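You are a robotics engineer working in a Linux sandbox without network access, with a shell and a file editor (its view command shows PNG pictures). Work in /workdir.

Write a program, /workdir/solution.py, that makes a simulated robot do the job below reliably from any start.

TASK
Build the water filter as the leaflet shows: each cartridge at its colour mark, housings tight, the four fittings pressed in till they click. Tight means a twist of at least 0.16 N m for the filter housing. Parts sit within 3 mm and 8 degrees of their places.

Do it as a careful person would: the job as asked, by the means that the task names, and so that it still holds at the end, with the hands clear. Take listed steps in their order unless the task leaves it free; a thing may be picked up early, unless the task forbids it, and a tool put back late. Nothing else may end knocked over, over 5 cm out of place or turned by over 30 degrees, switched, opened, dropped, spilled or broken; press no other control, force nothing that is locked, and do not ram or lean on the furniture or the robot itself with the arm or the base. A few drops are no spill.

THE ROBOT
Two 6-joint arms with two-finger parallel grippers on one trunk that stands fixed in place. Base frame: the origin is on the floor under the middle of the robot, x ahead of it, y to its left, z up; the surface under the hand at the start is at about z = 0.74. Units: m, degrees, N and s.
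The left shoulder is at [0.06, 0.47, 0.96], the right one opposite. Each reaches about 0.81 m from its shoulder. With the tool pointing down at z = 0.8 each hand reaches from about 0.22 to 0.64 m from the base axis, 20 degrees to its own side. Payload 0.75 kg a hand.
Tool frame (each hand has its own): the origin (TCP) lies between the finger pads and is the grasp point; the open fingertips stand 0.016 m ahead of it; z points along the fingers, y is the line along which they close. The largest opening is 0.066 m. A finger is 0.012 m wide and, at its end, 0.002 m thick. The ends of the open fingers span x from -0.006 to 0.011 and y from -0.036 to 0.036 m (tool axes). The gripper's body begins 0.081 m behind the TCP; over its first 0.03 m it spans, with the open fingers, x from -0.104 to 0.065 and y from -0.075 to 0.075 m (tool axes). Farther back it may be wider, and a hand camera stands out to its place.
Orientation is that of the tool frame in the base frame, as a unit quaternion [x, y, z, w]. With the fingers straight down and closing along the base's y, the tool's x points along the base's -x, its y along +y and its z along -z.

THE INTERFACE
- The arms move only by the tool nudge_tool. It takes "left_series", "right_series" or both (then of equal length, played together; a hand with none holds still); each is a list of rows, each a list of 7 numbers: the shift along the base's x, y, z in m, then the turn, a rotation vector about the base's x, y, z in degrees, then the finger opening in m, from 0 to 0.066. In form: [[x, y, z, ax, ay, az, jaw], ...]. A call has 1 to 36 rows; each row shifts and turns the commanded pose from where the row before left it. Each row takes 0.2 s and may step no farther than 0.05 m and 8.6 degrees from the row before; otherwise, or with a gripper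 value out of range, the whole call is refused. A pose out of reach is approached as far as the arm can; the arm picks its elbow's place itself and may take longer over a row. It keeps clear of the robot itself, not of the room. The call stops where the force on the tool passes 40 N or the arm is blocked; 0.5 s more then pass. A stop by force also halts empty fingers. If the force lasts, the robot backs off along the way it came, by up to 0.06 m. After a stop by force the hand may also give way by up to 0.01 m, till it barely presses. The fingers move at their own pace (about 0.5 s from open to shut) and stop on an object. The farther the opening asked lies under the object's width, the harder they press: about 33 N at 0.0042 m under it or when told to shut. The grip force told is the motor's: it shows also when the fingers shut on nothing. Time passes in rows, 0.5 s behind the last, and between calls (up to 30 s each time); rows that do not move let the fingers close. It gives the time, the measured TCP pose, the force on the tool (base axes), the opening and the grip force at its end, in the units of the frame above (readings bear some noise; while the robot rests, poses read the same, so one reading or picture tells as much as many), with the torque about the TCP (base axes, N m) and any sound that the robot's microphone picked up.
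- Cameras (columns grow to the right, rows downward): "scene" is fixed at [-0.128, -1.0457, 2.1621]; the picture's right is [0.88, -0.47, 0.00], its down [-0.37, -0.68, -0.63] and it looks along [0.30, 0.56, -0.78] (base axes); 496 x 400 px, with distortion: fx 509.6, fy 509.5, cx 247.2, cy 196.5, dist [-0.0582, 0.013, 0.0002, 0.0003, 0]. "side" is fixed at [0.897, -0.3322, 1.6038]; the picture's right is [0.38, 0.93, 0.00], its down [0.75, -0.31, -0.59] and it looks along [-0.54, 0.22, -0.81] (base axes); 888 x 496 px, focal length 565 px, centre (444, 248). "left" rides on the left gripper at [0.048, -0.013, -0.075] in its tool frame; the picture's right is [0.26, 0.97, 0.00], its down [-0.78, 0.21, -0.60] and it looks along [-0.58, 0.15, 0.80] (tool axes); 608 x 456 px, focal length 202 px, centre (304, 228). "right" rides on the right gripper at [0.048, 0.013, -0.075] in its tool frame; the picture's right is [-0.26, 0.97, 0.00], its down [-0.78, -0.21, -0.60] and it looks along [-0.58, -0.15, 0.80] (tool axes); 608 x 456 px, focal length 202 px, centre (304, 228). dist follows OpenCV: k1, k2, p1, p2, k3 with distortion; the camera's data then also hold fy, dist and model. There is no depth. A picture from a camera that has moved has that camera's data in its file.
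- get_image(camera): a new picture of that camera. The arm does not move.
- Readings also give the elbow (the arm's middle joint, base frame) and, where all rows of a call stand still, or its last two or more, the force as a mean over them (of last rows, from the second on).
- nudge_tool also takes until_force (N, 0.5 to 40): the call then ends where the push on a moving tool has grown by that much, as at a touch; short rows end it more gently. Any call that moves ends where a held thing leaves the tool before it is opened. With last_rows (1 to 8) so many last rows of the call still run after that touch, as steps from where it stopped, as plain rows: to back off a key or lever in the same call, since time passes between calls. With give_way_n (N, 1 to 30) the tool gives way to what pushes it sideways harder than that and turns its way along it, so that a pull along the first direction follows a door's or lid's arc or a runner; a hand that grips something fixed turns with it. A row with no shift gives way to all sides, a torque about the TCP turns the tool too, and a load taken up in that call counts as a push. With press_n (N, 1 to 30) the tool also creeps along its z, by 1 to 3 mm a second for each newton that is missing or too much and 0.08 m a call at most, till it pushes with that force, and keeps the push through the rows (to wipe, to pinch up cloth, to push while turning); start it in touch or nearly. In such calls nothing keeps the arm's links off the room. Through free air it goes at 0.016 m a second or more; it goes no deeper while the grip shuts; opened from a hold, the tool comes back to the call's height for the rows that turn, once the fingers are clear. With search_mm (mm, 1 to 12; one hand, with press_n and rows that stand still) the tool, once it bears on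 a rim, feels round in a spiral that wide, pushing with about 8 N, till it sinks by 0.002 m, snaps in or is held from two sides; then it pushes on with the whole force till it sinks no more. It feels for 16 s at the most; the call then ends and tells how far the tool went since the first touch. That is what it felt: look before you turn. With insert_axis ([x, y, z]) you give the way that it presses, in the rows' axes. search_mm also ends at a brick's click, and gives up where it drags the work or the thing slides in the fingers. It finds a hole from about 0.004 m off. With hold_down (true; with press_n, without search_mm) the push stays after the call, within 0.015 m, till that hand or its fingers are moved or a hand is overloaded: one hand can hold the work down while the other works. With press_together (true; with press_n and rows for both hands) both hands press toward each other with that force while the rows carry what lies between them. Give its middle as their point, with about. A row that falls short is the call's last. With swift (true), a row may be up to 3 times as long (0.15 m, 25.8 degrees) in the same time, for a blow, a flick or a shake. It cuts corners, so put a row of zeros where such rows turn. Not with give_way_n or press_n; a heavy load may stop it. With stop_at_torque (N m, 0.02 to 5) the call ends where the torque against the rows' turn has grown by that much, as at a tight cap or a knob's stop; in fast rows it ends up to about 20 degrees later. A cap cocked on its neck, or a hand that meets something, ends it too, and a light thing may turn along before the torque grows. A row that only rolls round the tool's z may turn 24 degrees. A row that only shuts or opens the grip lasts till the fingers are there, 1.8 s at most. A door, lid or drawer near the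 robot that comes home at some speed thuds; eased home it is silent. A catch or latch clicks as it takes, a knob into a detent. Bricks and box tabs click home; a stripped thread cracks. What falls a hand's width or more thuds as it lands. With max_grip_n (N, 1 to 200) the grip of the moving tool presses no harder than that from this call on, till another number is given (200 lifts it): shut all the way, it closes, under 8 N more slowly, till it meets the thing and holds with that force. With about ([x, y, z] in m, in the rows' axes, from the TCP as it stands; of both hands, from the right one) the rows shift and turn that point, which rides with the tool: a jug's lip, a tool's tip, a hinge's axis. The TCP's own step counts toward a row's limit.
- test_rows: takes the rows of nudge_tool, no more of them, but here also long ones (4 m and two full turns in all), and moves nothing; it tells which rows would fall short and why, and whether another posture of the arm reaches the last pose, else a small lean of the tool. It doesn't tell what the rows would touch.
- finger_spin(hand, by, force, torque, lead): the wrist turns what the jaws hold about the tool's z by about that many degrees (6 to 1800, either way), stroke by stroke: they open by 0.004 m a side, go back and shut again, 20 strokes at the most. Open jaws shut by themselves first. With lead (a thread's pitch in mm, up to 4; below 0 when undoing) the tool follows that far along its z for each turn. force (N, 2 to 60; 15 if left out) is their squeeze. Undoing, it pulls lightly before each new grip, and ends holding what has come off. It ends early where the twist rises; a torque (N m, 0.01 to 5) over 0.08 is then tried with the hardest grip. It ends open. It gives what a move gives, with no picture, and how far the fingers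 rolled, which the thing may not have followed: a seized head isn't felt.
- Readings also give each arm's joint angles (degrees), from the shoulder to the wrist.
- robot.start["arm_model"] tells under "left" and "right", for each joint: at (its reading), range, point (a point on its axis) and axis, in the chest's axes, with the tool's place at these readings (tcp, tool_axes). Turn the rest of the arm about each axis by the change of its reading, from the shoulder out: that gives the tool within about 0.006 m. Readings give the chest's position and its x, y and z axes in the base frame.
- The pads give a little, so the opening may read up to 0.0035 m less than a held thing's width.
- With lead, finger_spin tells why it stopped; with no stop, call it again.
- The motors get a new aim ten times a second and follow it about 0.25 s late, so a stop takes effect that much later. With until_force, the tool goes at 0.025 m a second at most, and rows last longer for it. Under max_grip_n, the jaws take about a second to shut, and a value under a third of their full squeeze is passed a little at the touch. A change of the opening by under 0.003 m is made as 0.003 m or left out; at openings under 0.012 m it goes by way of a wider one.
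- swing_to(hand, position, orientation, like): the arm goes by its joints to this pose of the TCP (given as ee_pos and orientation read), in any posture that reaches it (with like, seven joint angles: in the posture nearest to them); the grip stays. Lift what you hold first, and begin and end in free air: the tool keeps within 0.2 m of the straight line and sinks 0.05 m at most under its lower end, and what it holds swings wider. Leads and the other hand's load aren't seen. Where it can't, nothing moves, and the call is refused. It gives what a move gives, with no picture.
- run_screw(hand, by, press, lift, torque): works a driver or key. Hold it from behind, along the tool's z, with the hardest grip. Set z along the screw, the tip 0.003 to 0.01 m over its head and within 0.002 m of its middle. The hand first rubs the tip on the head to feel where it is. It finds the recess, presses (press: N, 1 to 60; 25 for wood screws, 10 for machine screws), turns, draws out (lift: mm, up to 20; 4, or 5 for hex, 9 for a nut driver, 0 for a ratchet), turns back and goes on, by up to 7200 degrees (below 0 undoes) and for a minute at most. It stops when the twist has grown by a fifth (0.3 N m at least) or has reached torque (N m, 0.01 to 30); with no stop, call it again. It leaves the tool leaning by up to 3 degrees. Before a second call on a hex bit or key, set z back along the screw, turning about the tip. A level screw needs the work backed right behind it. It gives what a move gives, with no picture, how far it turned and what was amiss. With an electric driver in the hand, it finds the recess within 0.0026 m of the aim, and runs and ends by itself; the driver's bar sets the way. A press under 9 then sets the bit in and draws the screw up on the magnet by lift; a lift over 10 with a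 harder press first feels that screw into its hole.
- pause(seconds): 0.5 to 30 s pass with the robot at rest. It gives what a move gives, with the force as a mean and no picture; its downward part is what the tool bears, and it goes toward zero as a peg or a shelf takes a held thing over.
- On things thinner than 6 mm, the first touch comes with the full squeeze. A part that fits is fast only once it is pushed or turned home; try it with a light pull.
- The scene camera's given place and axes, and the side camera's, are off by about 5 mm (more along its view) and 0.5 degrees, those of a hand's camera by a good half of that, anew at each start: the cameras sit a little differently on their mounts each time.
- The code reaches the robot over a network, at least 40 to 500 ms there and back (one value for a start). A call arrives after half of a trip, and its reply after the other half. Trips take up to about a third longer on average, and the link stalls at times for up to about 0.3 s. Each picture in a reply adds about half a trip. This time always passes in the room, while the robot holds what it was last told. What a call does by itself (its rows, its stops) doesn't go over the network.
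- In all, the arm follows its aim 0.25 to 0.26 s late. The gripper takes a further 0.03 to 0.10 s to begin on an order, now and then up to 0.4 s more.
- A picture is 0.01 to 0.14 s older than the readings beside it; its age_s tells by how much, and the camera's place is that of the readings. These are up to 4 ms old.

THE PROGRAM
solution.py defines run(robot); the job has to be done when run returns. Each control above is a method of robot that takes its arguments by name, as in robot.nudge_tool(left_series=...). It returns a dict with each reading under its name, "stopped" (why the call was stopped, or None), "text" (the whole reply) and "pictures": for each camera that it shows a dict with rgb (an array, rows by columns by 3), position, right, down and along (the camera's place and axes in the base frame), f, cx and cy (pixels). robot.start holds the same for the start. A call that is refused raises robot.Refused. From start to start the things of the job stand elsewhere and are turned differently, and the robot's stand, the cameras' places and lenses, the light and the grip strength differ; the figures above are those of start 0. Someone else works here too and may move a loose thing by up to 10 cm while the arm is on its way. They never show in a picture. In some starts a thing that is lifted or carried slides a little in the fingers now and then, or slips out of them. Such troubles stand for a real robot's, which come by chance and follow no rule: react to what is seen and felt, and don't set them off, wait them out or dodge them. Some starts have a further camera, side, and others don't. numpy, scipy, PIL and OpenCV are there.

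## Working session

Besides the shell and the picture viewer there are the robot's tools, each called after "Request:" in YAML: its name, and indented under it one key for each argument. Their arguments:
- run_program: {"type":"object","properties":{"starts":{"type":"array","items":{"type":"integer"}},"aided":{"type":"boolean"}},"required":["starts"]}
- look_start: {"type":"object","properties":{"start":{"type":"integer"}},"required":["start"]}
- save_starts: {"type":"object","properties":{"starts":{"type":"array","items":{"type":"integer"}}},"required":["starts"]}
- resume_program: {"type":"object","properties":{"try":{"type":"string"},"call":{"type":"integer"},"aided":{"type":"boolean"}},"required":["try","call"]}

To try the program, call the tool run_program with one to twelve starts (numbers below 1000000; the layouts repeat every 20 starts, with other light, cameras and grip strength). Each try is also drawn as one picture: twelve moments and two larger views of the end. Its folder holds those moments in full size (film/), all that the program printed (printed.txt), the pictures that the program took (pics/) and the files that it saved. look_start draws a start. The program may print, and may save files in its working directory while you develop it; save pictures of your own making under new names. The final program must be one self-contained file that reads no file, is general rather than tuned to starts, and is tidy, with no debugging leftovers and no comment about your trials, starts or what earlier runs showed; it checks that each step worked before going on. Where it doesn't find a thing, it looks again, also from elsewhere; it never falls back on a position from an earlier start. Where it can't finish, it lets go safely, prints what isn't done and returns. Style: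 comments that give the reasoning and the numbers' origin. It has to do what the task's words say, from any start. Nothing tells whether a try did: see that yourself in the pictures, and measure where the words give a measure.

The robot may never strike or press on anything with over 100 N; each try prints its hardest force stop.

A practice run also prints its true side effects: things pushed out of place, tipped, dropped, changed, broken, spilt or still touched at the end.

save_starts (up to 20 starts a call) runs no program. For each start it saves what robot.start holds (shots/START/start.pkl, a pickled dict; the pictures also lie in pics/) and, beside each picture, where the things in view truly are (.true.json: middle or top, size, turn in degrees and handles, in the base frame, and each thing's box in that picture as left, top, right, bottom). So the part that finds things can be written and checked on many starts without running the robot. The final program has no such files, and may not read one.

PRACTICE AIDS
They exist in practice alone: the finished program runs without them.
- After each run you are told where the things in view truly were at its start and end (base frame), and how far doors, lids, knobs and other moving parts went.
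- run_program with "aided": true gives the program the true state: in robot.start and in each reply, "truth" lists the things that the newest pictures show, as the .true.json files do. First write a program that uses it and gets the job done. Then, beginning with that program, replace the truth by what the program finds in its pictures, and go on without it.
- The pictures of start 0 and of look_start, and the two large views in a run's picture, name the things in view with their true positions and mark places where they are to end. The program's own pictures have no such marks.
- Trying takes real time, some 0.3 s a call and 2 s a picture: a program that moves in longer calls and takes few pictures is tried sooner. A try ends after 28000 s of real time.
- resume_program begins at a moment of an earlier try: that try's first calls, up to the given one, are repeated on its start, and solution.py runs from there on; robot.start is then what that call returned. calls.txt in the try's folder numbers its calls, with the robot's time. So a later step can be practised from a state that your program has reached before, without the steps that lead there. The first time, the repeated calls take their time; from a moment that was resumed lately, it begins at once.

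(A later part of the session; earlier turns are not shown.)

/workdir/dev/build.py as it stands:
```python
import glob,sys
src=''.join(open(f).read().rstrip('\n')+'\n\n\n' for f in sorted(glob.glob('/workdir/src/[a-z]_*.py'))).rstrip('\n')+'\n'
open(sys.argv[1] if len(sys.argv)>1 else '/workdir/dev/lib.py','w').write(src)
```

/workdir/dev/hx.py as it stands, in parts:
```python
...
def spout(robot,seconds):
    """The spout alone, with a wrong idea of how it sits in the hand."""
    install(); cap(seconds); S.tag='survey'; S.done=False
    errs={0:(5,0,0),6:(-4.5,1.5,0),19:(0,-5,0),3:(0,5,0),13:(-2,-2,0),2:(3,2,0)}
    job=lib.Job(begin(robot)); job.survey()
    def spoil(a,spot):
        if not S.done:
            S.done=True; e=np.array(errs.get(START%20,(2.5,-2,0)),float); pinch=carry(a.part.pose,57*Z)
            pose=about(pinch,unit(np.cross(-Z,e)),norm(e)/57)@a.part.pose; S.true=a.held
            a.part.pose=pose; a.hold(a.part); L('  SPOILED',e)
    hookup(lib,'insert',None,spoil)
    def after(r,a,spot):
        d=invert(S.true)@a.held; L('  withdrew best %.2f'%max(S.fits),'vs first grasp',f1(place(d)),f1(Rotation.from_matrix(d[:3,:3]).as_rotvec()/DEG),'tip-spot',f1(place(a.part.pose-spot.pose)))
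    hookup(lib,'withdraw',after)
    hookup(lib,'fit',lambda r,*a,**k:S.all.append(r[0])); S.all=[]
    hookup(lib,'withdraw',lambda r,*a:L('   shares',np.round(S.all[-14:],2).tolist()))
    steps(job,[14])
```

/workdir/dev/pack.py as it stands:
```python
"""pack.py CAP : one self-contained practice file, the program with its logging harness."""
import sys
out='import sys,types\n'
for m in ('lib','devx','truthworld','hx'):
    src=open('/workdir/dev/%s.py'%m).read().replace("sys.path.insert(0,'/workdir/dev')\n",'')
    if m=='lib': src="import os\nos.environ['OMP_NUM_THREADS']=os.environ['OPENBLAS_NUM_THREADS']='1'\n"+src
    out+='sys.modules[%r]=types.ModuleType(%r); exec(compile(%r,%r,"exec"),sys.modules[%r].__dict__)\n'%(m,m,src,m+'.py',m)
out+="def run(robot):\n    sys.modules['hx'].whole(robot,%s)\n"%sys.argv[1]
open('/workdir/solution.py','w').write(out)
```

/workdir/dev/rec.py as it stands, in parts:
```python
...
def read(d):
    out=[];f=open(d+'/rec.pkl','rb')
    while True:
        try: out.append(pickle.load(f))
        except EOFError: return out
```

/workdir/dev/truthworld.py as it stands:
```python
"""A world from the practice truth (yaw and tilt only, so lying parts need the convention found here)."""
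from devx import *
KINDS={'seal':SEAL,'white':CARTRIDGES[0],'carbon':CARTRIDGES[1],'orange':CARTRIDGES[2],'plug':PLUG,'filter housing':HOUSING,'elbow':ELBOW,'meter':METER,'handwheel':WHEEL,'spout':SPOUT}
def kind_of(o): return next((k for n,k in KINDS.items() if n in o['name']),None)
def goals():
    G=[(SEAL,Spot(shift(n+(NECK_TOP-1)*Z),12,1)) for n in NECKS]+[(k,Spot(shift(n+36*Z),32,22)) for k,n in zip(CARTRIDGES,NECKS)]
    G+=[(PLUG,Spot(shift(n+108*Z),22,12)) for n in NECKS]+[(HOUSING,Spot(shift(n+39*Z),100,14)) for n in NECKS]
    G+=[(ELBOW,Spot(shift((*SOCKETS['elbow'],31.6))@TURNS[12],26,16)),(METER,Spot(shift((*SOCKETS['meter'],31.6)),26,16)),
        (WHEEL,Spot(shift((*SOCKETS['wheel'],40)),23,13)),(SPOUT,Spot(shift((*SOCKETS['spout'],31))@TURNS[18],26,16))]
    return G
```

```bash
cd /workdir && ls -la runs/040_start173 | head -30; grep -n "^def L" -A6 dev/hx.py; for d in runs/040_*; do echo == $d; cat $d/log*.txt | cut -c1-210 | tail -42; done
```

```text
total 22920
drwxr-xr-x   4 agent agent    4096 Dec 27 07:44 .
drwxr-xr-x 184 agent agent    4096 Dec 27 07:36 ..
-rw-r--r--   1 agent agent    1478 Jan  1  1970 calls.txt
-rw-r--r--   1 agent agent 1625193 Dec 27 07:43 ck_15.pkl
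drwxr-xr-x   2 agent agent    4096 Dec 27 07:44 film
-rw-r--r--   1 agent agent 1415040 Jan  1  1970 film.png
-rw-r--r--   1 agent agent    1691 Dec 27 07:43 log.txt
drwxr-xr-x   2 agent agent    4096 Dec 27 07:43 pics
-rw-r--r--   1 agent agent       0 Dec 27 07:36 printed.txt
-rw-r--r--   1 agent agent  306321 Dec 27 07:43 rec.pkl
-rw-r--r--   1 agent agent  142048 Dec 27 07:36 solution.py
-rw-r--r--   1 agent agent  763807 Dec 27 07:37 v_0003_survey.pkl
-rw-r--r--   1 agent agent  763807 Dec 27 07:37 v_0005_survey.pkl
-rw-r--r--   1 agent agent  763807 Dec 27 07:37 v_0008_survey.pkl
-rw-r--r--   1 agent agent  763807 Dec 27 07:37 v_0010_survey.pkl
-rw-r--r--   1 agent agent  763807 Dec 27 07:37 v_0012_survey.pkl
-rw-r--r--   1 agent agent  763807 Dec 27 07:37 v_0014_survey.pkl
-rw-r--r--   1 agent agent  763807 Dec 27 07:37 v_0016_survey.pkl
-rw-r--r--   1 agent agent  763807 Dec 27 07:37 v_0018_survey.pkl
-rw-r--r--   1 agent agent  763807 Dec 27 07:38 v_0020_survey.pkl
-rw-r--r--   1 agent agent  763807 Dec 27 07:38 v_0022_survey.pkl
-rw-r--r--   1 agent agent  763807 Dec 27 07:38 v_0025_survey.pkl
-rw-r--r--   1 agent agent  763807 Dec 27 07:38 v_0027_survey.pkl
-rw-r--r--   1 agent agent  763807 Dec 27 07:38 v_0029_survey.pkl
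-rw-r--r--   1 agent agent  763807 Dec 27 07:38 v_0031_survey.pkl
-rw-r--r--   1 agent agent  763807 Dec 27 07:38 v_0033_survey.pkl
-rw-r--r--   1 agent agent  763807 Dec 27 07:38 v_0035_survey.pkl
-rw-r--r--   1 agent agent  763807 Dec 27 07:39 v_0037_survey.pkl
-rw-r--r--   1 agent agent  763807 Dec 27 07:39 v_0039_survey.pkl
19:def L(*a): log('#%d t%.0f'%(S.R.n,S.R.t),*a)
20-def extra(r):
21-    known=('stops so far','time','stopped','text','truth','pictures','chest')
22-    ex={k:v for k,v in r.items() if not k.startswith(('left_','right_')+known) and 'joints allow' not in k}
23-    return (' STOP '+r['stopped'] if r['stopped'] else '')+(' '+str(ex) if ex else '')
24-def hookup(owner,name,after=None,before=None):
25-    f=getattr(owner,name)
== runs/040_start160
#40 t86 stock ora1.21 plu1.41 plu1.35 plu1.29 hou1.03 hou0.97 hou0.93 bla0.94 sea1.00 sea0.98 sea0.99 whi1.20 han1.11 elb1.27 met1.13 spo0.85 ['whi', 'bla', 'ora']
#40 t86 STEP spo14 [190.4 -338.9 70.8] tilt 4 wall 209
#48 t139    seek 4 q1.13 [190.2 -338.9 70.8] T-B[0.2 -1.5 0.2] t4/4 y-90/-90
#48 t139   hunted spout q1.13 [190.2 -338.9 70.8] T-B[0.2 -1.5 0.2] t4/4 y-90/-90
#48 t139  route spout 1.8 right row 155  
#50 t150   confirm True 0.46 moved [0.0 0.0 0.0] T-B[0.2 -1.5 0.2] t4/4 y-90/-90
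#52 t154   hold w8.7 lean 42 T-B[0.4 -1.3 0.3] t4/4 y-90/-90
#54 t158   drew True calls 2 F [-0.4, 0.4, -3.3] off [-1.2 -0.7 25.7]
#55 t158   inhand - at [188.3 -305.6 25.8] moved [0.0 0.0 0.0] T-B[0.6 -0.6 0.4] t4/4 y-90/-90 w8.6
#55 t158  route spout 0.7 right row 155  
#57 t162   inhand - at [201.0 -130.6 67.7] moved [0.0 -0.0 0.1] T-B[0.2 -0.7 0.2] t1/0 y-92/-92 w8.7
#58 t164   hold w8.7 lean 45 T-B[1.3 -0.7 1.2] t1/5 y-93/-92
#58 t164   SPOILED [5. 0. 0.]
#60 t168   push 1.5 err [2.5 -0.1 7.1 -0.2 -0.8 0.2] T-B[2.6 -1.5 -0.2] t8/1 y-93/-92 Fz9.1 
#62 t170   withdrew best 0.44 vs first grasp [0.1 -1.7 -0.5] [-1.6 0.6 -0.9] tip-spot [-7.2 -1.5 36.0]
#62 t170    shares [0.35, 0.18, 0.27, 0.31, 0.31, 0.32, 0.27, 0.35, 0.44, 0.36, 0.32, 0.33, 0.32, 0.24]
#64 t172   inhand - at [203.2 -133.4 48.1] moved [-0.0 0.0 -0.1] T-B[2.3 -0.7 0.9] t3/0 y-92/-92 w8.6
#66 t176   push 1.5 err [0.3 -1.4 -1.7 0.0 -0.0 -0.2] T-B[1.9 -1.0 0.7] t2/0 y-92/-92 Fz2.4 
#67 t176   inhand - at [203.8 -133.9 38.3] moved [0.0 0.0 -0.0] T-B[1.9 -1.0 0.7] t2/0 y-92/-92 w8.6
#68 t178   push 5 err [-0.3 -0.5 1.3 0.1 -0.1 -0.3] T-B[0.7 0.2 0.7] t0/0 y-92/-92 Fz8.2 
#69 t179   push 12 err [-0.2 -0.6 1.2 0.1 -0.1 -0.3] T-B[0.6 0.3 0.8] t0/0 y-92/-92 Fz17.0 
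#70 t181   push 18 err [-0.1 -0.7 1.1 0.1 -0.1 -0.3] T-B[0.5 0.4 0.9] t0/0 y-92/-92 Fz22.4 
#71 t182   sent r {'may_stop': True}  {'heard': 'snap'}
#71 t182   push 24 err [-0.5 -1.0 -0.2 0.1 0.2 -0.4] T-B[0.9 -0.4 1.2] t0/0 y-92/-93 Fz27.8 
#72 t186   let go
#72 t186 DONE spo14 in 100
#72 t186 CHECKPOINT 15
#73 t191 END cpu 57 wall 363
== runs/040_start166
#40 t86 stock ora1.46 plu1.32 plu1.28 plu1.26 hou0.96 hou0.83 hou0.93 bla1.26 sea1.00 sea0.91 sea0.78 whi1.35 han0.88 elb1.23 met1.09 spo0.78 ['whi', 'bla', 'ora']
#40 t86 STEP spo14 [190.4 -338.9 70.8] tilt 4 wall 216
#48 t138    seek 4 q0.98 [190.5 -338.9 70.8] T-B[-0.0 -1.5 0.2] t4/4 y-90/-89
#48 t138   hunted spout q0.98 [190.5 -338.9 70.8] T-B[-0.0 -1.5 0.2] t4/4 y-90/-89
#48 t138  route spout 2.0 right row 158  
#50 t149   confirm True 0.46 moved [0.0 0.0 0.0] T-B[-0.0 -1.5 0.2] t4/4 y-90/-89
#53 t155   hold w8.7 lean 45 T-B[1.0 -1.8 0.2] t4/4 y-88/-89
#57 t162   drew True calls 4 F [2.4, 1.2, -3.9] off [-1.0 -0.2 23.6]
#58 t162   inhand - at [188.6 -304.8 23.7] moved [0.0 0.0 0.1] T-B[0.8 -1.7 0.2] t3/4 y-87/-89 w8.7
#58 t162  route spout 0.7 right row 158  
#60 t166   inhand - at [202.5 -132.1 66.4] moved [0.0 -0.0 0.0] T-B[1.0 -0.8 0.6] t1/0 y-90/-92 w8.7
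#60 t166   hold w8.7 lean 45 T-B[-0.3 -0.4 1.4] t1/5 y-90/-92
#60 t166   SPOILED [-4.5  1.5  0. ]
#62 t171   push 1.5 err [1.4 0.7 7.9 -0.0 -0.3 0.4] T-B[0.4 -0.2 2.1] t3/0 y-90/-92 Fz8.4 
#64 t173   withdrew best 0.33 vs first grasp [1.9 -2.0 -0.8] [-2.7 -2.5 -0.0] tip-spot [1.6 -3.8 34.1]
#64 t173    shares [0.4, 0.23, 0.22, 0.28, 0.31, 0.32, 0.35, 0.34, 0.33, 0.23, 0.23, 0.18, 0.16, 0.16]
#66 t175   inhand - at [202.7 -132.3 48.8] moved [0.0 -0.0 -0.1] T-B[0.7 -1.8 0.2] t1/0 y-90/-92 w8.7
#67 t177   push 1.5 err [1.2 -0.0 6.8 -0.0 -0.4 0.2] T-B[2.6 -1.9 0.2] t4/0 y-89/-92 Fz7.1 
#69 t179   withdrew best 0.42 vs first grasp [2.1 -5.1 -0.5] [-6.9 -3.5 -0.4] tip-spot [-4.7 -1.0 32.9]
#69 t179    shares [0.16, 0.22, 0.29, 0.24, 0.28, 0.31, 0.37, 0.37, 0.42, 0.4, 0.39, 0.26, 0.28, 0.27]
#74 t189   push 1.5 err [1.7 -0.5 7.0 0.0 -0.5 -0.0] T-B[2.0 -2.9 0.0] t4/1 y-89/-92 Fz7.6 
#76 t191   withdrew best 0.36 vs first grasp [2.5 -8.6 0.0] [-12.0 -3.7 -0.7] tip-spot [-4.3 -0.3 35.8]
#76 t191    shares [0.27, 0.18, 0.26, 0.27, 0.24, 0.3, 0.3, 0.33, 0.32, 0.35, 0.36, 0.2, 0.2, 0.16]
#78 t196   push 1.5 err [-0.6 0.2 -1.8 -0.0 0.4 -0.0] T-B[-2.8 -3.6 -0.2] t5/0 y-88/-92 Fz2.6 
#79 t196   inhand - at [202.6 -133.4 38.2] moved [0.0 -0.0 -0.0] T-B[-2.8 -3.6 -0.2] t5/0 y-88/-92 w8.7
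#80 t198   push 5 err [2.0 0.8 1.4 0.2 -0.3 0.1] T-B[-0.5 -1.9 0.7] t0/0 y-88/-91 Fz6.5 
#81 t199   push 12 err [0.6 -0.3 1.7 0.2 0.3 0.4] T-B[-1.3 -1.7 0.5] t1/0 y-88/-91 Fz5.7 
#82 t201   push 18 err [1.6 -0.3 0.8 0.2 0.2 -0.2] T-B[-1.1 -1.7 1.4] t1/0 y-88/-92 Fz19.7 
#83 t202   sent r {'may_stop': True}  {'heard': 'snap'}
#83 t202   push 24 err [1.5 -0.5 0.3 0.5 0.3 -0.1] T-B[-1.0 -1.4 1.0] t1/1 y-88/-92 Fz14.8 
#84 t206   let go
#84 t206 DONE spo14 in 121
#84 t206 CHECKPOINT 15
#85 t211 END cpu 62 wall 433
== runs/040_start173
#40 t92 stock ora1.16 plu1.37 plu1.34 plu0.98 hou0.96 hou0.89 hou0.83 bla0.91 sea0.95 sea0.97 sea0.91 whi1.37 han0.96 elb1.21 met1.16 spo0.81 ['whi', 'bla', 'ora']
#40 t92 STEP spo14 [190.2 -338.9 70.8] tilt 4 wall 224
#49 t150    seek 4 q0.97 [190.2 -338.9 70.8] T-B[0.3 -1.5 0.2] t4/4 y-90/-90
#49 t150   hunted spout q0.97 [190.2 -338.9 70.8] T-B[0.3 -1.5 0.2] t4/4 y-90/-90
#49 t150  route spout 2.2 right row 158  
#51 t164   confirm True 0.44 moved [0.0 0.0 0.0] T-B[0.3 -1.5 0.2] t4/4 y-90/-90
#53 t169   hold w8.8 lean 45 T-B[2.3 -0.6 1.2] t3/4 y-88/-90
#56 t175   drew True calls 3 F [-0.3, 0.3, -3.4] off [-1.8 -2.0 23.2]
#57 t175   inhand - at [187.7 -306.6 23.2] moved [0.0 0.1 -0.0] T-B[3.1 -0.8 -0.2] t3/4 y-88/-90 w8.6
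#57 t175  route spout 0.8 right row 158  
#59 t179   inhand - at [203.6 -133.1 68.4] moved [-0.1 -0.1 -0.0] T-B[2.0 -0.9 0.6] t0/0 y-90/-92 w8.6
#59 t179   hold w8.6 lean 45 T-B[1.5 -1.5 -0.5] t0/3 y-90/-92
#59 t179   SPOILED [-2. -2.  0.]
#64 t189   push 1.5 err [-1.2 -1.7 -4.6 -0.2 0.5 0.0] T-B[2.1 -0.8 -0.5] t2/1 y-90/-92 Fz1.5 
#65 t189   inhand - at [201.8 -134.6 35.3] moved [0.0 -0.1 -0.0] T-B[2.1 -0.7 -0.4] t2/1 y-90/-92 w8.6
#66 t191   push 5 err [-0.7 0.2 1.6 -0.1 0.2 -0.0] T-B[1.6 -0.7 0.3] t0/0 y-90/-92 Fz9.6 
#67 t193   push 12 err [-0.6 0.3 0.9 -0.1 -0.1 -0.1] T-B[1.6 -0.9 1.1] t0/0 y-90/-92 Fz18.1 
#68 t194   push 18 err [-0.6 0.5 0.8 -0.1 -0.1 -0.1] T-B[1.6 -1.0 1.2] t0/0 y-90/-92 Fz19.0 
#69 t196   sent r {'may_stop': True}  {'heard': 'snap'}
#69 t196   push 24 err [-1.0 0.2 -0.3 0.3 0.3 0.2] T-B[1.8 -0.7 1.5] t0/0 y-90/-92 Fz18.6 
#70 t200   let go
#70 t200 DONE spo14 in 108
#70 t200 CHECKPOINT 15
#71 t205 END cpu 62 wall 402
== runs/040_start179
#40 t92 stock ora1.41 plu1.38 plu1.31 plu1.03 hou0.93 hou0.90 hou0.82 bla1.06 sea1.12 sea1.05 sea1.00 whi1.23 han1.19 elb1.23 met1.09 spo0.88 ['whi', 'bla', 'ora']
#40 t92 STEP spo14 [190.2 -338.9 70.8] tilt 4 wall 220
#48 t144    seek 4 q1.05 [190.4 -338.9 70.8] T-B[0.1 -1.5 0.2] t4/4 y-90/-89
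#48 t144   hunted spout q1.05 [190.4 -338.9 70.8] T-B[0.1 -1.5 0.2] t4/4 y-90/-89
#48 t144  route spout 1.9 right row 157  
#50 t158   confirm True 0.45 moved [0.0 0.0 0.0] T-B[0.1 -1.5 0.2] t4/4 y-90/-89
#52 t162   hold w8.7 lean 44 T-B[2.0 -0.7 0.2] t4/4 y-89/-89
#55 t168   drew True calls 3 F [3.8, 1.4, -4.0] off [-2.4 -0.6 23.1]
#56 t168   inhand - at [187.0 -305.0 23.1] moved [0.0 -0.0 0.0] T-B[1.3 -1.1 0.1] t4/4 y-89/-90 w8.7
#56 t168  route spout 0.7 right row 157  
#58 t173   inhand - at [202.9 -131.3 71.0] moved [0.0 -0.0 0.0] T-B[1.6 -1.7 1.1] t0/0 y-92/-92 w8.7
#58 t173   hold w8.7 lean 45 T-B[1.6 -3.2 -1.5] t0/5 y-92/-92
#58 t173   SPOILED [ 0. -5.  0.]
#62 t181   push 1.5 err [1.6 0.4 7.4 0.2 -0.6 0.1] T-B[2.6 -2.8 -2.3] t6/1 y-92/-92 Fz8.5 
#64 t183   withdrew best 0.51 vs first grasp [1.6 0.6 -0.1] [-0.0 -2.6 -0.1] tip-spot [-0.7 2.5 32.4]
#64 t183    shares [0.41, 0.23, 0.23, 0.29, 0.36, 0.47, 0.48, 0.49, 0.48, 0.51, 0.51, 0.27, 0.3, 0.22]
#66 t186   inhand - at [205.1 -132.9 50.4] moved [0.0 -0.0 -0.0] T-B[1.9 -2.6 -1.2] t4/0 y-92/-92 w8.7
#70 t193   push 1.5 err [2.4 -1.7 6.4 -0.3 -0.7 -0.2] T-B[4.3 -3.1 -0.4] t7/1 y-91/-92 Fz6.1 
#72 t195   withdrew best 0.47 vs first grasp [-0.3 -5.5 0.7] [-8.2 0.1 0.1] tip-spot [-5.0 -0.0 36.3]
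#72 t195    shares [0.22, 0.21, 0.2, 0.25, 0.33, 0.35, 0.43, 0.43, 0.43, 0.47, 0.46, 0.43, 0.27, 0.24]
#75 t202   push 1.5 err [-0.9 -1.2 -3.1 -0.2 0.2 -0.2] T-B[-0.9 -1.4 0.0] t3/0 y-91/-92 Fz2.0 
#76 t202   inhand - at [201.3 -132.8 36.9] moved [0.0 -0.0 -0.0] T-B[-0.9 -1.3 0.1] t3/0 y-91/-92 w8.7
#77 t204   push 5 err [0.6 0.1 1.5 0.1 -0.0 -0.2] T-B[-0.2 -2.0 0.6] t0/0 y-91/-92 Fz7.1 
#78 t206   push 12 err [0.5 -0.1 1.4 0.2 -0.2 -0.1] T-B[-0.1 -1.7 0.7] t0/0 y-91/-92 Fz12.9 
#79 t207   push 18 err [0.8 -0.0 0.7 0.3 -0.2 -0.3] T-B[-0.3 -1.8 1.5] t0/0 y-91/-92 Fz20.8 
#80 t209   push 24 err [0.5 -0.4 0.3 0.7 0.1 -0.4] T-B[-0.0 -1.3 2.0] t1/1 y-91/-92 Fz19.0 
#81 t211   sent r {'may_stop': True}  {'heard': 'snap'}
#81 t211   push 30 err [0.7 -1.1 -0.7 0.8 0.3 -0.2] T-B[-0.3 -0.6 2.2] t1/1 y-91/-92 Fz30.5 
#82 t215   let go
#82 t215 DONE spo14 in 123
#82 t215 CHECKPOINT 15
#83 t220 END cpu 59 wall 443
```

```bash
cd /workdir && cp -r src bak/src_040 && cp solution.py bak/solution_040.py && python3 - <<'E'
p='dev/hx.py'; s=open(p).read()
s=s.replace("3:(0,5,0),13:(-2,-2,0),2:(3,2,0)}","3:(0,5,0),13:(-2,-2,0),2:(4,3.5,0),8:(4,-3.5,0),14:(-4.5,-3,0)}")
open(p,'w').write(s)
E
python3 dev/build.py && python3 dev/pack.py 470 && sed -i "s/sys.modules\['hx'\].whole(robot,470)/sys.modules['hx'].spout(robot,470)/" solution.py && tail -1 solution.py | cut -c1-200
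```

```text
    sys.modules['hx'].spout(robot,470)
```

Request:
run_program:
  starts: [163,162,168,174]
  aided: true

```text
start 163: the program ran to its end; ended at 203 s after 76 calls; force stops 0; side effects: none; picture: runs/041_start163/film.png
truly, at the start (base frame, m): housing seal middle [0.421, -0.002, 0.765], turned -90.0 degrees; white sediment cartridge middle [0.507, 0.183, 0.793], turned -52.0 degrees; blue end plug middle [0.445, 0.161, 0.763], turned 156.0 degrees; housing seal middle [0.421, -0.09, 0.765], turned -90.0 degrees; black carbon cartridge middle [0.528, 0.276, 0.793], turned 28.0 degrees; blue end plug middle [0.496, 0.043, 0.763], turned -154.0 degrees; housing seal middle [0.421, -0.178, 0.765], turned -90.0 degrees; orange scale cartridge middle [0.389, 0.122, 0.793], turned 115.0 degrees; blue end plug middle [0.399, 0.216, 0.763], turned 118.0 degrees; filter housing middle [0.611, 0.135, 0.8], turned -90.0 degrees; filter housing middle [0.613, 0.231, 0.779], turned 36.0 degrees; filter housing middle [0.722, -0.319, 0.768], turned 28.0 degrees; chrome spout middle [0.611, -0.43, 0.822], turned -90.0 degrees; black handwheel middle [0.559, -0.392, 0.761], turned -35.0 degrees; inlet elbow middle [0.504, -0.073, 0.759], turned -157.0 degrees; flow meter middle [0.482, -0.14, 0.769], turned -9.0 degrees
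truly, at the end (base frame, m): housing seal middle [0.421, -0.002, 0.765], turned -90.0 degrees; white sediment cartridge middle [0.507, 0.183, 0.793], turned -52.0 degrees; blue end plug middle [0.445, 0.161, 0.763], turned 156.0 degrees; housing seal middle [0.421, -0.09, 0.765], turned -90.0 degrees; black carbon cartridge middle [0.528, 0.276, 0.793], turned 28.0 degrees; blue end plug middle [0.496, 0.043, 0.763], turned -154.0 degrees; housing seal middle [0.421, -0.178, 0.765], turned -90.0 degrees; orange scale cartridge middle [0.389, 0.122, 0.793], turned 115.0 degrees; blue end plug middle [0.399, 0.216, 0.763], turned 118.0 degrees; filter housing middle [0.611, 0.135, 0.8], turned -90.0 degrees; filter housing middle [0.613, 0.231, 0.779], turned 36.0 degrees; filter housing middle [0.722, -0.319, 0.768], turned 28.0 degrees; chrome spout middle [0.623, -0.253, 0.856], turned -91.0 degrees; black handwheel middle [0.559, -0.392, 0.761], turned -35.0 degrees; inlet elbow middle [0.504, -0.073, 0.759], turned -157.0 degrees; flow meter middle [0.482, -0.14, 0.769], turned -9.0 degrees

start 162: the program ran to its end; ended at 195 s after 75 calls; force stops 0; side effects: none; picture: runs/041_start162/film.png
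truly, at the start (base frame, m): housing seal middle [0.321, 0.148, 0.765], turned -90.0 degrees; white sediment cartridge middle [0.44, 0.374, 0.793], turned -171.0 degrees; blue end plug middle [0.363, 0.207, 0.763], turned 105.0 degrees; housing seal middle [0.321, 0.06, 0.765], turned -90.0 degrees; black carbon cartridge middle [0.41, 0.538, 0.758], turned 0.0 degrees; blue end plug middle [0.636, 0.415, 0.752], turned -7.0 degrees; housing seal middle [0.321, -0.028, 0.765], turned -90.0 degrees; orange scale cartridge middle [0.408, 0.275, 0.793], turned -90.0 degrees; blue end plug middle [0.308, 0.346, 0.762], turned 22.0 degrees; filter housing middle [0.511, 0.285, 0.8], turned -90.0 degrees; filter housing middle [0.511, 0.385, 0.8], turned -90.0 degrees; filter housing middle [0.535, -0.163, 0.779], turned 48.0 degrees; chrome spout middle [0.511, -0.28, 0.822], turned -90.0 degrees; black handwheel middle [0.425, -0.249, 0.761], turned -24.0 degrees; inlet elbow middle [0.38, -0.034, 0.759], turned -171.0 degrees; flow meter middle [0.363, -0.088, 0.769], turned -8.0 degrees
truly, at the end (base frame, m): housing seal middle [0.321, 0.148, 0.765], turned -90.0 degrees; white sediment cartridge middle [0.44, 0.374, 0.793], turned -171.0 degrees; blue end plug middle [0.363, 0.207, 0.763], turned 105.0 degrees; housing seal middle [0.321, 0.06, 0.765], turned -90.0 degrees; black carbon cartridge middle [0.41, 0.538, 0.758], turned 0.0 degrees; blue end plug middle [0.636, 0.415, 0.752], turned -7.0 degrees; housing seal middle [0.321, -0.028, 0.765], turned -90.0 degrees; orange scale cartridge middle [0.408, 0.275, 0.793], turned -90.0 degrees; blue end plug middle [0.308, 0.346, 0.762], turned 22.0 degrees; filter housing middle [0.511, 0.285, 0.8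], turned -90.0 degrees; filter housing middle [0.511, 0.385, 0.8], turned -90.0 degrees; filter housing middle [0.535, -0.163, 0.779], turned 48.0 degrees; chrome spout middle [0.524, -0.103, 0.856], turned -90.0 degrees; black handwheel middle [0.425, -0.249, 0.761], turned -24.0 degrees; inlet elbow middle [0.38, -0.034, 0.759], turned -171.0 degrees; flow meter middle [0.363, -0.088, 0.769], turned -8.0 degrees

start 168: the program ran to its end; ended at 213 s after 74 calls; force stops 0; side effects: none; picture: runs/041_start168/film.png
truly, at the start (base frame, m): housing seal middle [0.321, 0.098, 0.765], turned -90.0 degrees; white sediment cartridge middle [0.445, 0.26, 0.793], turned -160.0 degrees; blue end plug middle [0.387, 0.258, 0.763], turned -177.0 degrees; housing seal middle [0.321, 0.01, 0.765], turned -90.0 degrees; black carbon cartridge middle [0.388, 0.397, 0.793], turned 149.0 degrees; blue end plug middle [0.453, 0.328, 0.763], turned -177.0 degrees; housing seal middle [0.321, -0.078, 0.765], turned -90.0 degrees; orange scale cartridge middle [0.389, 0.142, 0.793], turned -21.0 degrees; blue end plug middle [0.381, 0.213, 0.763], turned -121.0 degrees; filter housing middle [0.537, 0.229, 0.778], turned -40.0 degrees; filter housing middle [0.529, 0.36, 0.779], turned 33.0 degrees; filter housing middle [0.484, -0.239, 0.779], turned -26.0 degrees; chrome spout middle [0.511, -0.33, 0.822], turned -90.0 degrees; black handwheel middle [0.326, -0.334, 0.761], turned 11.0 degrees; inlet elbow middle [0.411, -0.347, 0.759], turned 9.0 degrees; flow meter middle [0.581, -0.228, 0.758], turned -8.0 degrees
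truly, at the end (base frame, m): housing seal middle [0.321, 0.098, 0.765], turned -90.0 degrees; white sediment cartridge middle [0.445, 0.26, 0.793], turned -160.0 degrees; blue end plug middle [0.387, 0.258, 0.763], turned -177.0 degrees; housing seal middle [0.321, 0.01, 0.765], turned -90.0 degrees; black carbon cartridge middle [0.388, 0.397, 0.793], turned 149.0 degrees; blue end plug middle [0.453, 0.328, 0.763], turned -177.0 degrees; housing seal middle [0.321, -0.078, 0.765], turned -90.0 degrees; orange scale cartridge middle [0.389, 0.142, 0.793], turned -21.0 degrees; blue end plug middle [0.381, 0.213, 0.763], turned -121.0 degrees; filter housing middle [0.537, 0.229, 0.778], turned -40.0 degrees; filter housing middle [0.529, 0.36, 0.779], turned 33.0 degrees; filter housing middle [0.484, -0.239, 0.779], turned -26.0 degrees; chrome spout middle [0.525, -0.153, 0.856], turned -87.0 degrees; black handwheel middle [0.326, -0.334, 0.761], turned 11.0 degrees; inlet elbow middle [0.411, -0.347, 0.759], turned 9.0 degrees; flow meter middle [0.581, -0.228, 0.758], turned -8.0 degrees

start 174: the program ran to its end; ended at 218 s after 74 calls; force stops 0; side effects: none; picture: runs/041_start174/film.png
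truly, at the start (base frame, m): housing seal middle [0.371, 0.098, 0.765], turned -90.0 degrees; white sediment cartridge middle [0.442, 0.298, 0.793], turned 163.0 degrees; blue end plug middle [0.411, 0.208, 0.763], turned -81.0 degrees; housing seal middle [0.371, 0.01, 0.765], turned -90.0 degrees; black carbon cartridge middle [0.493, 0.489, 0.758], turned 1.0 degrees; blue end plug middle [0.455, 0.353, 0.763], turned -175.0 degrees; housing seal middle [0.371, -0.078, 0.765], turned -90.0 degrees; orange scale cartridge middle [0.458, 0.225, 0.793], turned -90.0 degrees; blue end plug middle [0.542, 0.324, 0.763], turned -116.0 degrees; filter housing middle [0.523, 0.228, 0.779], turned 177.0 degrees; filter housing middle [0.644, 0.287, 0.774], turned 51.0 degrees; filter housing middle [0.574, -0.237, 0.779], turned -77.0 degrees; chrome spout middle [0.561, -0.33, 0.822], turned -90.0 degrees; black handwheel middle [0.432, -0.006, 0.761], turned -103.0 degrees; inlet elbow middle [0.495, -0.298, 0.759], turned 179.0 degrees; flow meter middle [0.346, -0.264, 0.769], turned 12.0 degrees
truly, at the end (base frame, m): housing seal middle [0.371, 0.098, 0.765], turned -90.0 degrees; white sediment cartridge middle [0.442, 0.298, 0.793], turned 163.0 degrees; blue end plug middle [0.411, 0.208, 0.763], turned -81.0 degrees; housing seal middle [0.371, 0.01, 0.765], turned -90.0 degrees; black carbon cartridge middle [0.493, 0.489, 0.758], turned 1.0 degrees; blue end plug middle [0.455, 0.353, 0.763], turned -175.0 degrees; housing seal middle [0.371, -0.078, 0.765], turned -90.0 degrees; orange scale cartridge middle [0.458, 0.225, 0.793], turned -90.0 degrees; blue end plug middle [0.542, 0.324, 0.763], turned -116.0 degrees; filter housing middle [0.523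, 0.228, 0.779], turned 177.0 degrees; filter housing middle [0.644, 0.287, 0.774], turned 51.0 degrees; filter housing middle [0.574, -0.238, 0.779], turned -77.0 degrees; chrome spout middle [0.573, -0.153, 0.856], turned -93.0 degrees; black handwheel middle [0.432, -0.006, 0.761], turned -103.0 degrees; inlet elbow middle [0.494, -0.298, 0.759], turned 179.0 degrees; flow meter middle [0.346, -0.264, 0.769], turned 11.0 degrees
```

```bash
cd /workdir && python3 dev/build.py solution.py && cmp solution.py bak/solution_040.py && python3 -c "import solution; print('ok', solution.run)" && for d in runs/041_*; do echo == $d; grep -v "shares" $d/log.txt | cut -c1-170 | sed -n '/SPOILED/,$p' | tail -45; done
```

```text
ok <function run at 0x7f17b829b240>
== runs/041_start162
#60 t167   SPOILED [4.  3.5 0. ]
#62 t172   push 1.5 err [1.4 1.7 7.4 0.1 -0.6 0.2] T-B[2.8 -0.1 2.7] t6/1 y-90/-92 Fz7.3 
#64 t174   withdrew best 0.54 vs first grasp [1.7 -0.4 -0.1] [-0.9 -1.8 -0.2] tip-spot [-4.8 -5.9 33.4]
#66 t176   inhand - at [202.3 -132.3 47.6] moved [0.0 -0.0 0.0] T-B[0.9 -1.9 0.3] t1/0 y-90/-92 w8.6
#68 t180   push 1.5 err [-0.5 -1.0 -1.1 -0.2 0.2 -0.1] T-B[0.5 -1.7 0.0] t1/0 y-90/-92 Fz1.2 
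#69 t180   inhand - at [202.8 -133.6 38.9] moved [-0.0 -0.0 -0.0] T-B[0.5 -1.7 0.0] t1/0 y-90/-92 w8.6
#70 t182   push 5 err [-0.1 -0.2 1.7 -0.2 -0.0 0.4] T-B[0.8 -1.4 0.2] t0/0 y-90/-92 Fz9.1 
#71 t183   push 12 err [0.3 -0.0 1.6 -0.2 0.0 -0.2] T-B[0.6 -1.6 0.4] t0/0 y-90/-92 Fz16.7 
#72 t185   push 18 err [-0.2 -0.3 1.5 0.2 0.2 -0.1] T-B[1.0 -1.2 0.6] t0/0 y-90/-92 Fz13.8 
#73 t186   sent r {'may_stop': True}  {'heard': 'snap'}
#73 t186   push 24 err [0.5 -0.4 0.4 0.4 0.3 0.0] T-B[0.2 -1.2 0.8] t0/1 y-90/-92 Fz24.8 
#74 t190   let go
#74 t190 DONE spo14 in 105
#74 t190 CHECKPOINT 15
#75 t195 END cpu 65 wall 389
== runs/041_start163
#58 t171   SPOILED [0. 5. 0.]
#63 t179   push 1.5 err [0.9 -0.2 7.3 -0.4 -0.6 0.1] T-B[1.4 1.7 3.5] t7/1 y-91/-92 Fz8.9 
#65 t181   withdrew best 0.25 vs first grasp [1.0 -0.3 -0.3] [-1.1 -0.9 0.5] tip-spot [0.3 -6.3 35.9]
#67 t184   inhand - at [202.0 -132.5 47.4] moved [0.0 -0.0 0.0] T-B[0.1 -0.6 0.6] t0/0 y-91/-92 w8.5
#69 t188   push 1.5 err [-0.2 -0.4 -2.0 -0.0 0.4 0.0] T-B[-0.5 -0.1 1.0] t1/0 y-91/-92 Fz0.7 
#70 t188   inhand - at [202.6 -133.0 38.0] moved [0.0 -0.0 -0.0] T-B[-0.5 -0.0 1.0] t1/0 y-91/-92 w8.5
#71 t190   push 5 err [0.3 -0.9 1.6 -0.4 -0.1 0.3] T-B[-0.2 -0.9 0.3] t0/0 y-91/-92 Fz7.8 
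#72 t191   push 12 err [0.7 -0.8 1.3 -0.1 -0.0 -0.0] T-B[-0.4 0.0 0.7] t0/0 y-91/-92 Fz14.2 
#73 t193   push 18 err [0.7 -0.7 0.6 -0.1 -0.0 -0.0] T-B[-0.4 -0.1 1.4] t0/0 y-91/-92 Fz21.4 
#74 t194   sent r {'may_stop': True}  {'heard': 'snap'}
#74 t194   push 24 err [1.0 -0.9 -0.5 0.3 -0.0 0.2] T-B[-0.8 -0.8 1.7] t0/0 y-91/-92 Fz21.7 
#75 t198   let go
#75 t198 DONE spo14 in 111
#75 t198 CHECKPOINT 15
#76 t203 END cpu 59 wall 392
== runs/041_start168
#58 t180   SPOILED [ 4.  -3.5  0. ]
#62 t188   push 1.5 err [2.4 -0.9 7.1 -0.2 -0.7 -0.0] T-B[4.8 -2.6 -2.1] t7/1 y-87/-92 Fz8.7 
#64 t190   withdrew best 0.47 vs first grasp [-1.5 -4.1 0.7] [-4.3 0.9 0.5] tip-spot [-8.0 4.6 37.3]
#66 t193   inhand - at [202.1 -134.3 47.6] moved [-0.0 0.0 0.0] T-B[3.2 -2.1 -0.8] t0/0 y-87/-92 w8.7
#68 t198   push 1.5 err [-0.6 0.2 -3.0 -0.3 0.3 -0.2] T-B[2.7 -2.7 -1.1] t1/0 y-87/-92 Fz1.2 
#69 t198   inhand - at [202.6 -132.6 37.0] moved [0.0 0.0 0.0] T-B[2.7 -2.7 -1.2] t1/0 y-87/-92 w8.7
#70 t200   push 5 err [-0.1 0.6 2.2 -0.2 -0.3 -0.2] T-B[3.3 -1.9 -0.2] t0/0 y-87/-92 Fz10.5 
#71 t202   push 12 err [-0.2 0.5 2.2 0.4 0.0 -0.3] T-B[3.4 -1.7 0.1] t0/0 y-87/-92 Fz10.1 
#72 t203   sent r {'may_stop': True}  {'heard': 'snap'}
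#72 t203   push 18 err [-0.1 0.8 0.3 0.4 0.0 -0.2] T-B[2.3 -2.0 1.0] t0/0 y-87/-92 Fz22.9 
#73 t208   let go
#73 t208 DONE spo14 in 113
#73 t208 CHECKPOINT 15
#74 t213 END cpu 65 wall 410
== runs/041_start174
#58 t184   SPOILED [-4.5 -3.   0. ]
#62 t192   push 1.5 err [1.6 -0.1 7.5 -0.1 -0.5 0.1] T-B[-2.6 -1.3 -1.5] t5/0 y-92/-92 Fz8.8 
#64 t195   withdrew best 0.43 vs first grasp [1.0 -0.6 -1.1] [-1.8 -1.5 -0.2] tip-spot [4.4 0.8 34.0]
#66 t198   inhand - at [203.0 -132.2 48.3] moved [0.0 -0.0 -0.0] T-B[-2.5 -1.8 0.7] t2/0 y-92/-92 w8.5
#67 t201   push 1.5 err [0.1 -1.4 -2.7 0.1 0.3 -0.2] T-B[-3.2 -1.2 0.8] t3/0 y-92/-92 Fz0.8 
#68 t201   inhand - at [203.3 -133.7 37.2] moved [0.0 -0.0 -0.0] T-B[-3.2 -1.2 0.8] t3/0 y-92/-92 w8.5
#69 t203   push 5 err [1.4 -0.9 1.1 0.1 0.0 0.0] T-B[-2.5 -0.8 2.0] t0/0 y-92/-92 Fz7.3 
#70 t205   push 12 err [1.6 -1.1 0.8 0.3 -0.1 -0.1] T-B[-2.7 -0.7 1.4] t0/0 y-92/-92 Fz15.0 
#71 t207   push 18 err [1.6 -1.1 0.6 0.4 0.0 -0.4] T-B[-2.5 -0.6 1.6] t0/0 y-92/-92 Fz19.2 
#72 t208   sent r {'may_stop': True}  {'heard': 'snap'}
#72 t208   push 24 err [1.9 -1.5 -0.7 0.8 0.3 -0.2] T-B[-2.9 -0.1 2.1] t0/1 y-92/-92 Fz22.0 
#73 t213   let go
#73 t213 DONE spo14 in 114
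#73 t213 CHECKPOINT 15
#74 t218 END cpu 51 wall 400
```

```bash
cd /workdir && wc -l solution.py && grep -nE "^(import|from) " solution.py; echo ---; grep -nE "truth|open\(|pickle|imwrite|imread|hx|np\.load|np\.save|sys\.modules|print\(" solution.py; echo ---; diff bak/solution_038.py solution.py; echo ---; mkdir -p /tmp/chk && cp solution.py /tmp/chk/ && cd /tmp/chk && python3 -c "import solution; print('imports alone', solution.run)"; python3 -m pyflakes solution.py 2>&1 | head
```

```text
2203 solution.py
9:from contextlib import suppress
10:from functools import cached_property
11:from itertools import chain, islice, product
13:import cv2
14:import numpy as np
15:from scipy.linalg import block_diag
16:from scipy.ndimage import gaussian_filter1d
17:from scipy.sparse.csgraph import dijkstra
18:from scipy.spatial import ConvexHull
19:from scipy.spatial.transform import Rotation
---
2196:        print(f'Stopped: {trouble}.')
2203:    print('Not done: ' + ', '.join(kind.name for kind in undone) if undone else 'The filter is built.')
---
640a641
> SPOUT.cost += 3 * (SPOUT.grasps[:, 0, 2, 0] > 0)                       # from above the fingers, the camera misses the stem
1606c1607
<     if part.kind is SPOUT:                                              # too little of it is in view; touch has to tell
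---
>     if part.kind is SPOUT:                                              # chrome is only gone by once a touch has failed
1653a1655,1672
> def withdraw(arm, spot):
>     """Lifts the held part off its fit. The spout is then sighted: a tap pivots it on the pinch, 57 mm above its tip."""
>     arm.line(aim(arm, spot, spot.lift), rest=2)
>     part = arm.part
>     if part.kind is SPOUT:
>         arm.world.jolt(0.5)
>         view, tool = arm.look(), arm.tool()
>         pinch = axes(np.cross(tool[:3, 1], part.pose[:3, 2]), tool[:3, 1], part.pose[:3, 2], carry(tool, PAD + 3 * Z))
>         fits = []
>         for pitch in range(-24, 25, 4):
>             guess = about(place(pinch), tool[:3, 1], pitch * DEG) @ part.pose
>             share, pose, _ = fit(arm.world, [view], part, guess, doubt(pinch, guess, (0.7, 0.7, 0.7), (2, 2.5, 1)), (5, 2.5, 1.2))
>             fits.append((share * (1 - 0.008 * abs(pitch)), pose))       # a big change has to beat chance
>         share, pose = max(fits, key=lambda one: one[0])
>         if share > 0.26:
>             part.pose, arm.held = pose, invert(tool) @ pose
> 
> 
1656a1676,1677
>         if count and arm.part.kind is SPOUT:
>             withdraw(arm, spot)
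1668c1689
<         if height < -3:
---
>         if height < (-6 if arm.part.kind is SPOUT else -3):             # a spout that pivots on the rim sinks a little, too
1672c1693
<     arm.line(aim(arm, spot, spot.lift))
---
>     withdraw(arm, spot)
1689c1710,1713
<             return
---
>             break
>     if arm.part.kind is SPOUT and not arm.part.fitted:                  # it may be beside its socket, and would topple
>         withdraw(arm, spot)
>         raise Trouble('the spout did not click')
---
imports alone <function run at 0x7f4502343240>
python3.13: No module named pyflakes
```

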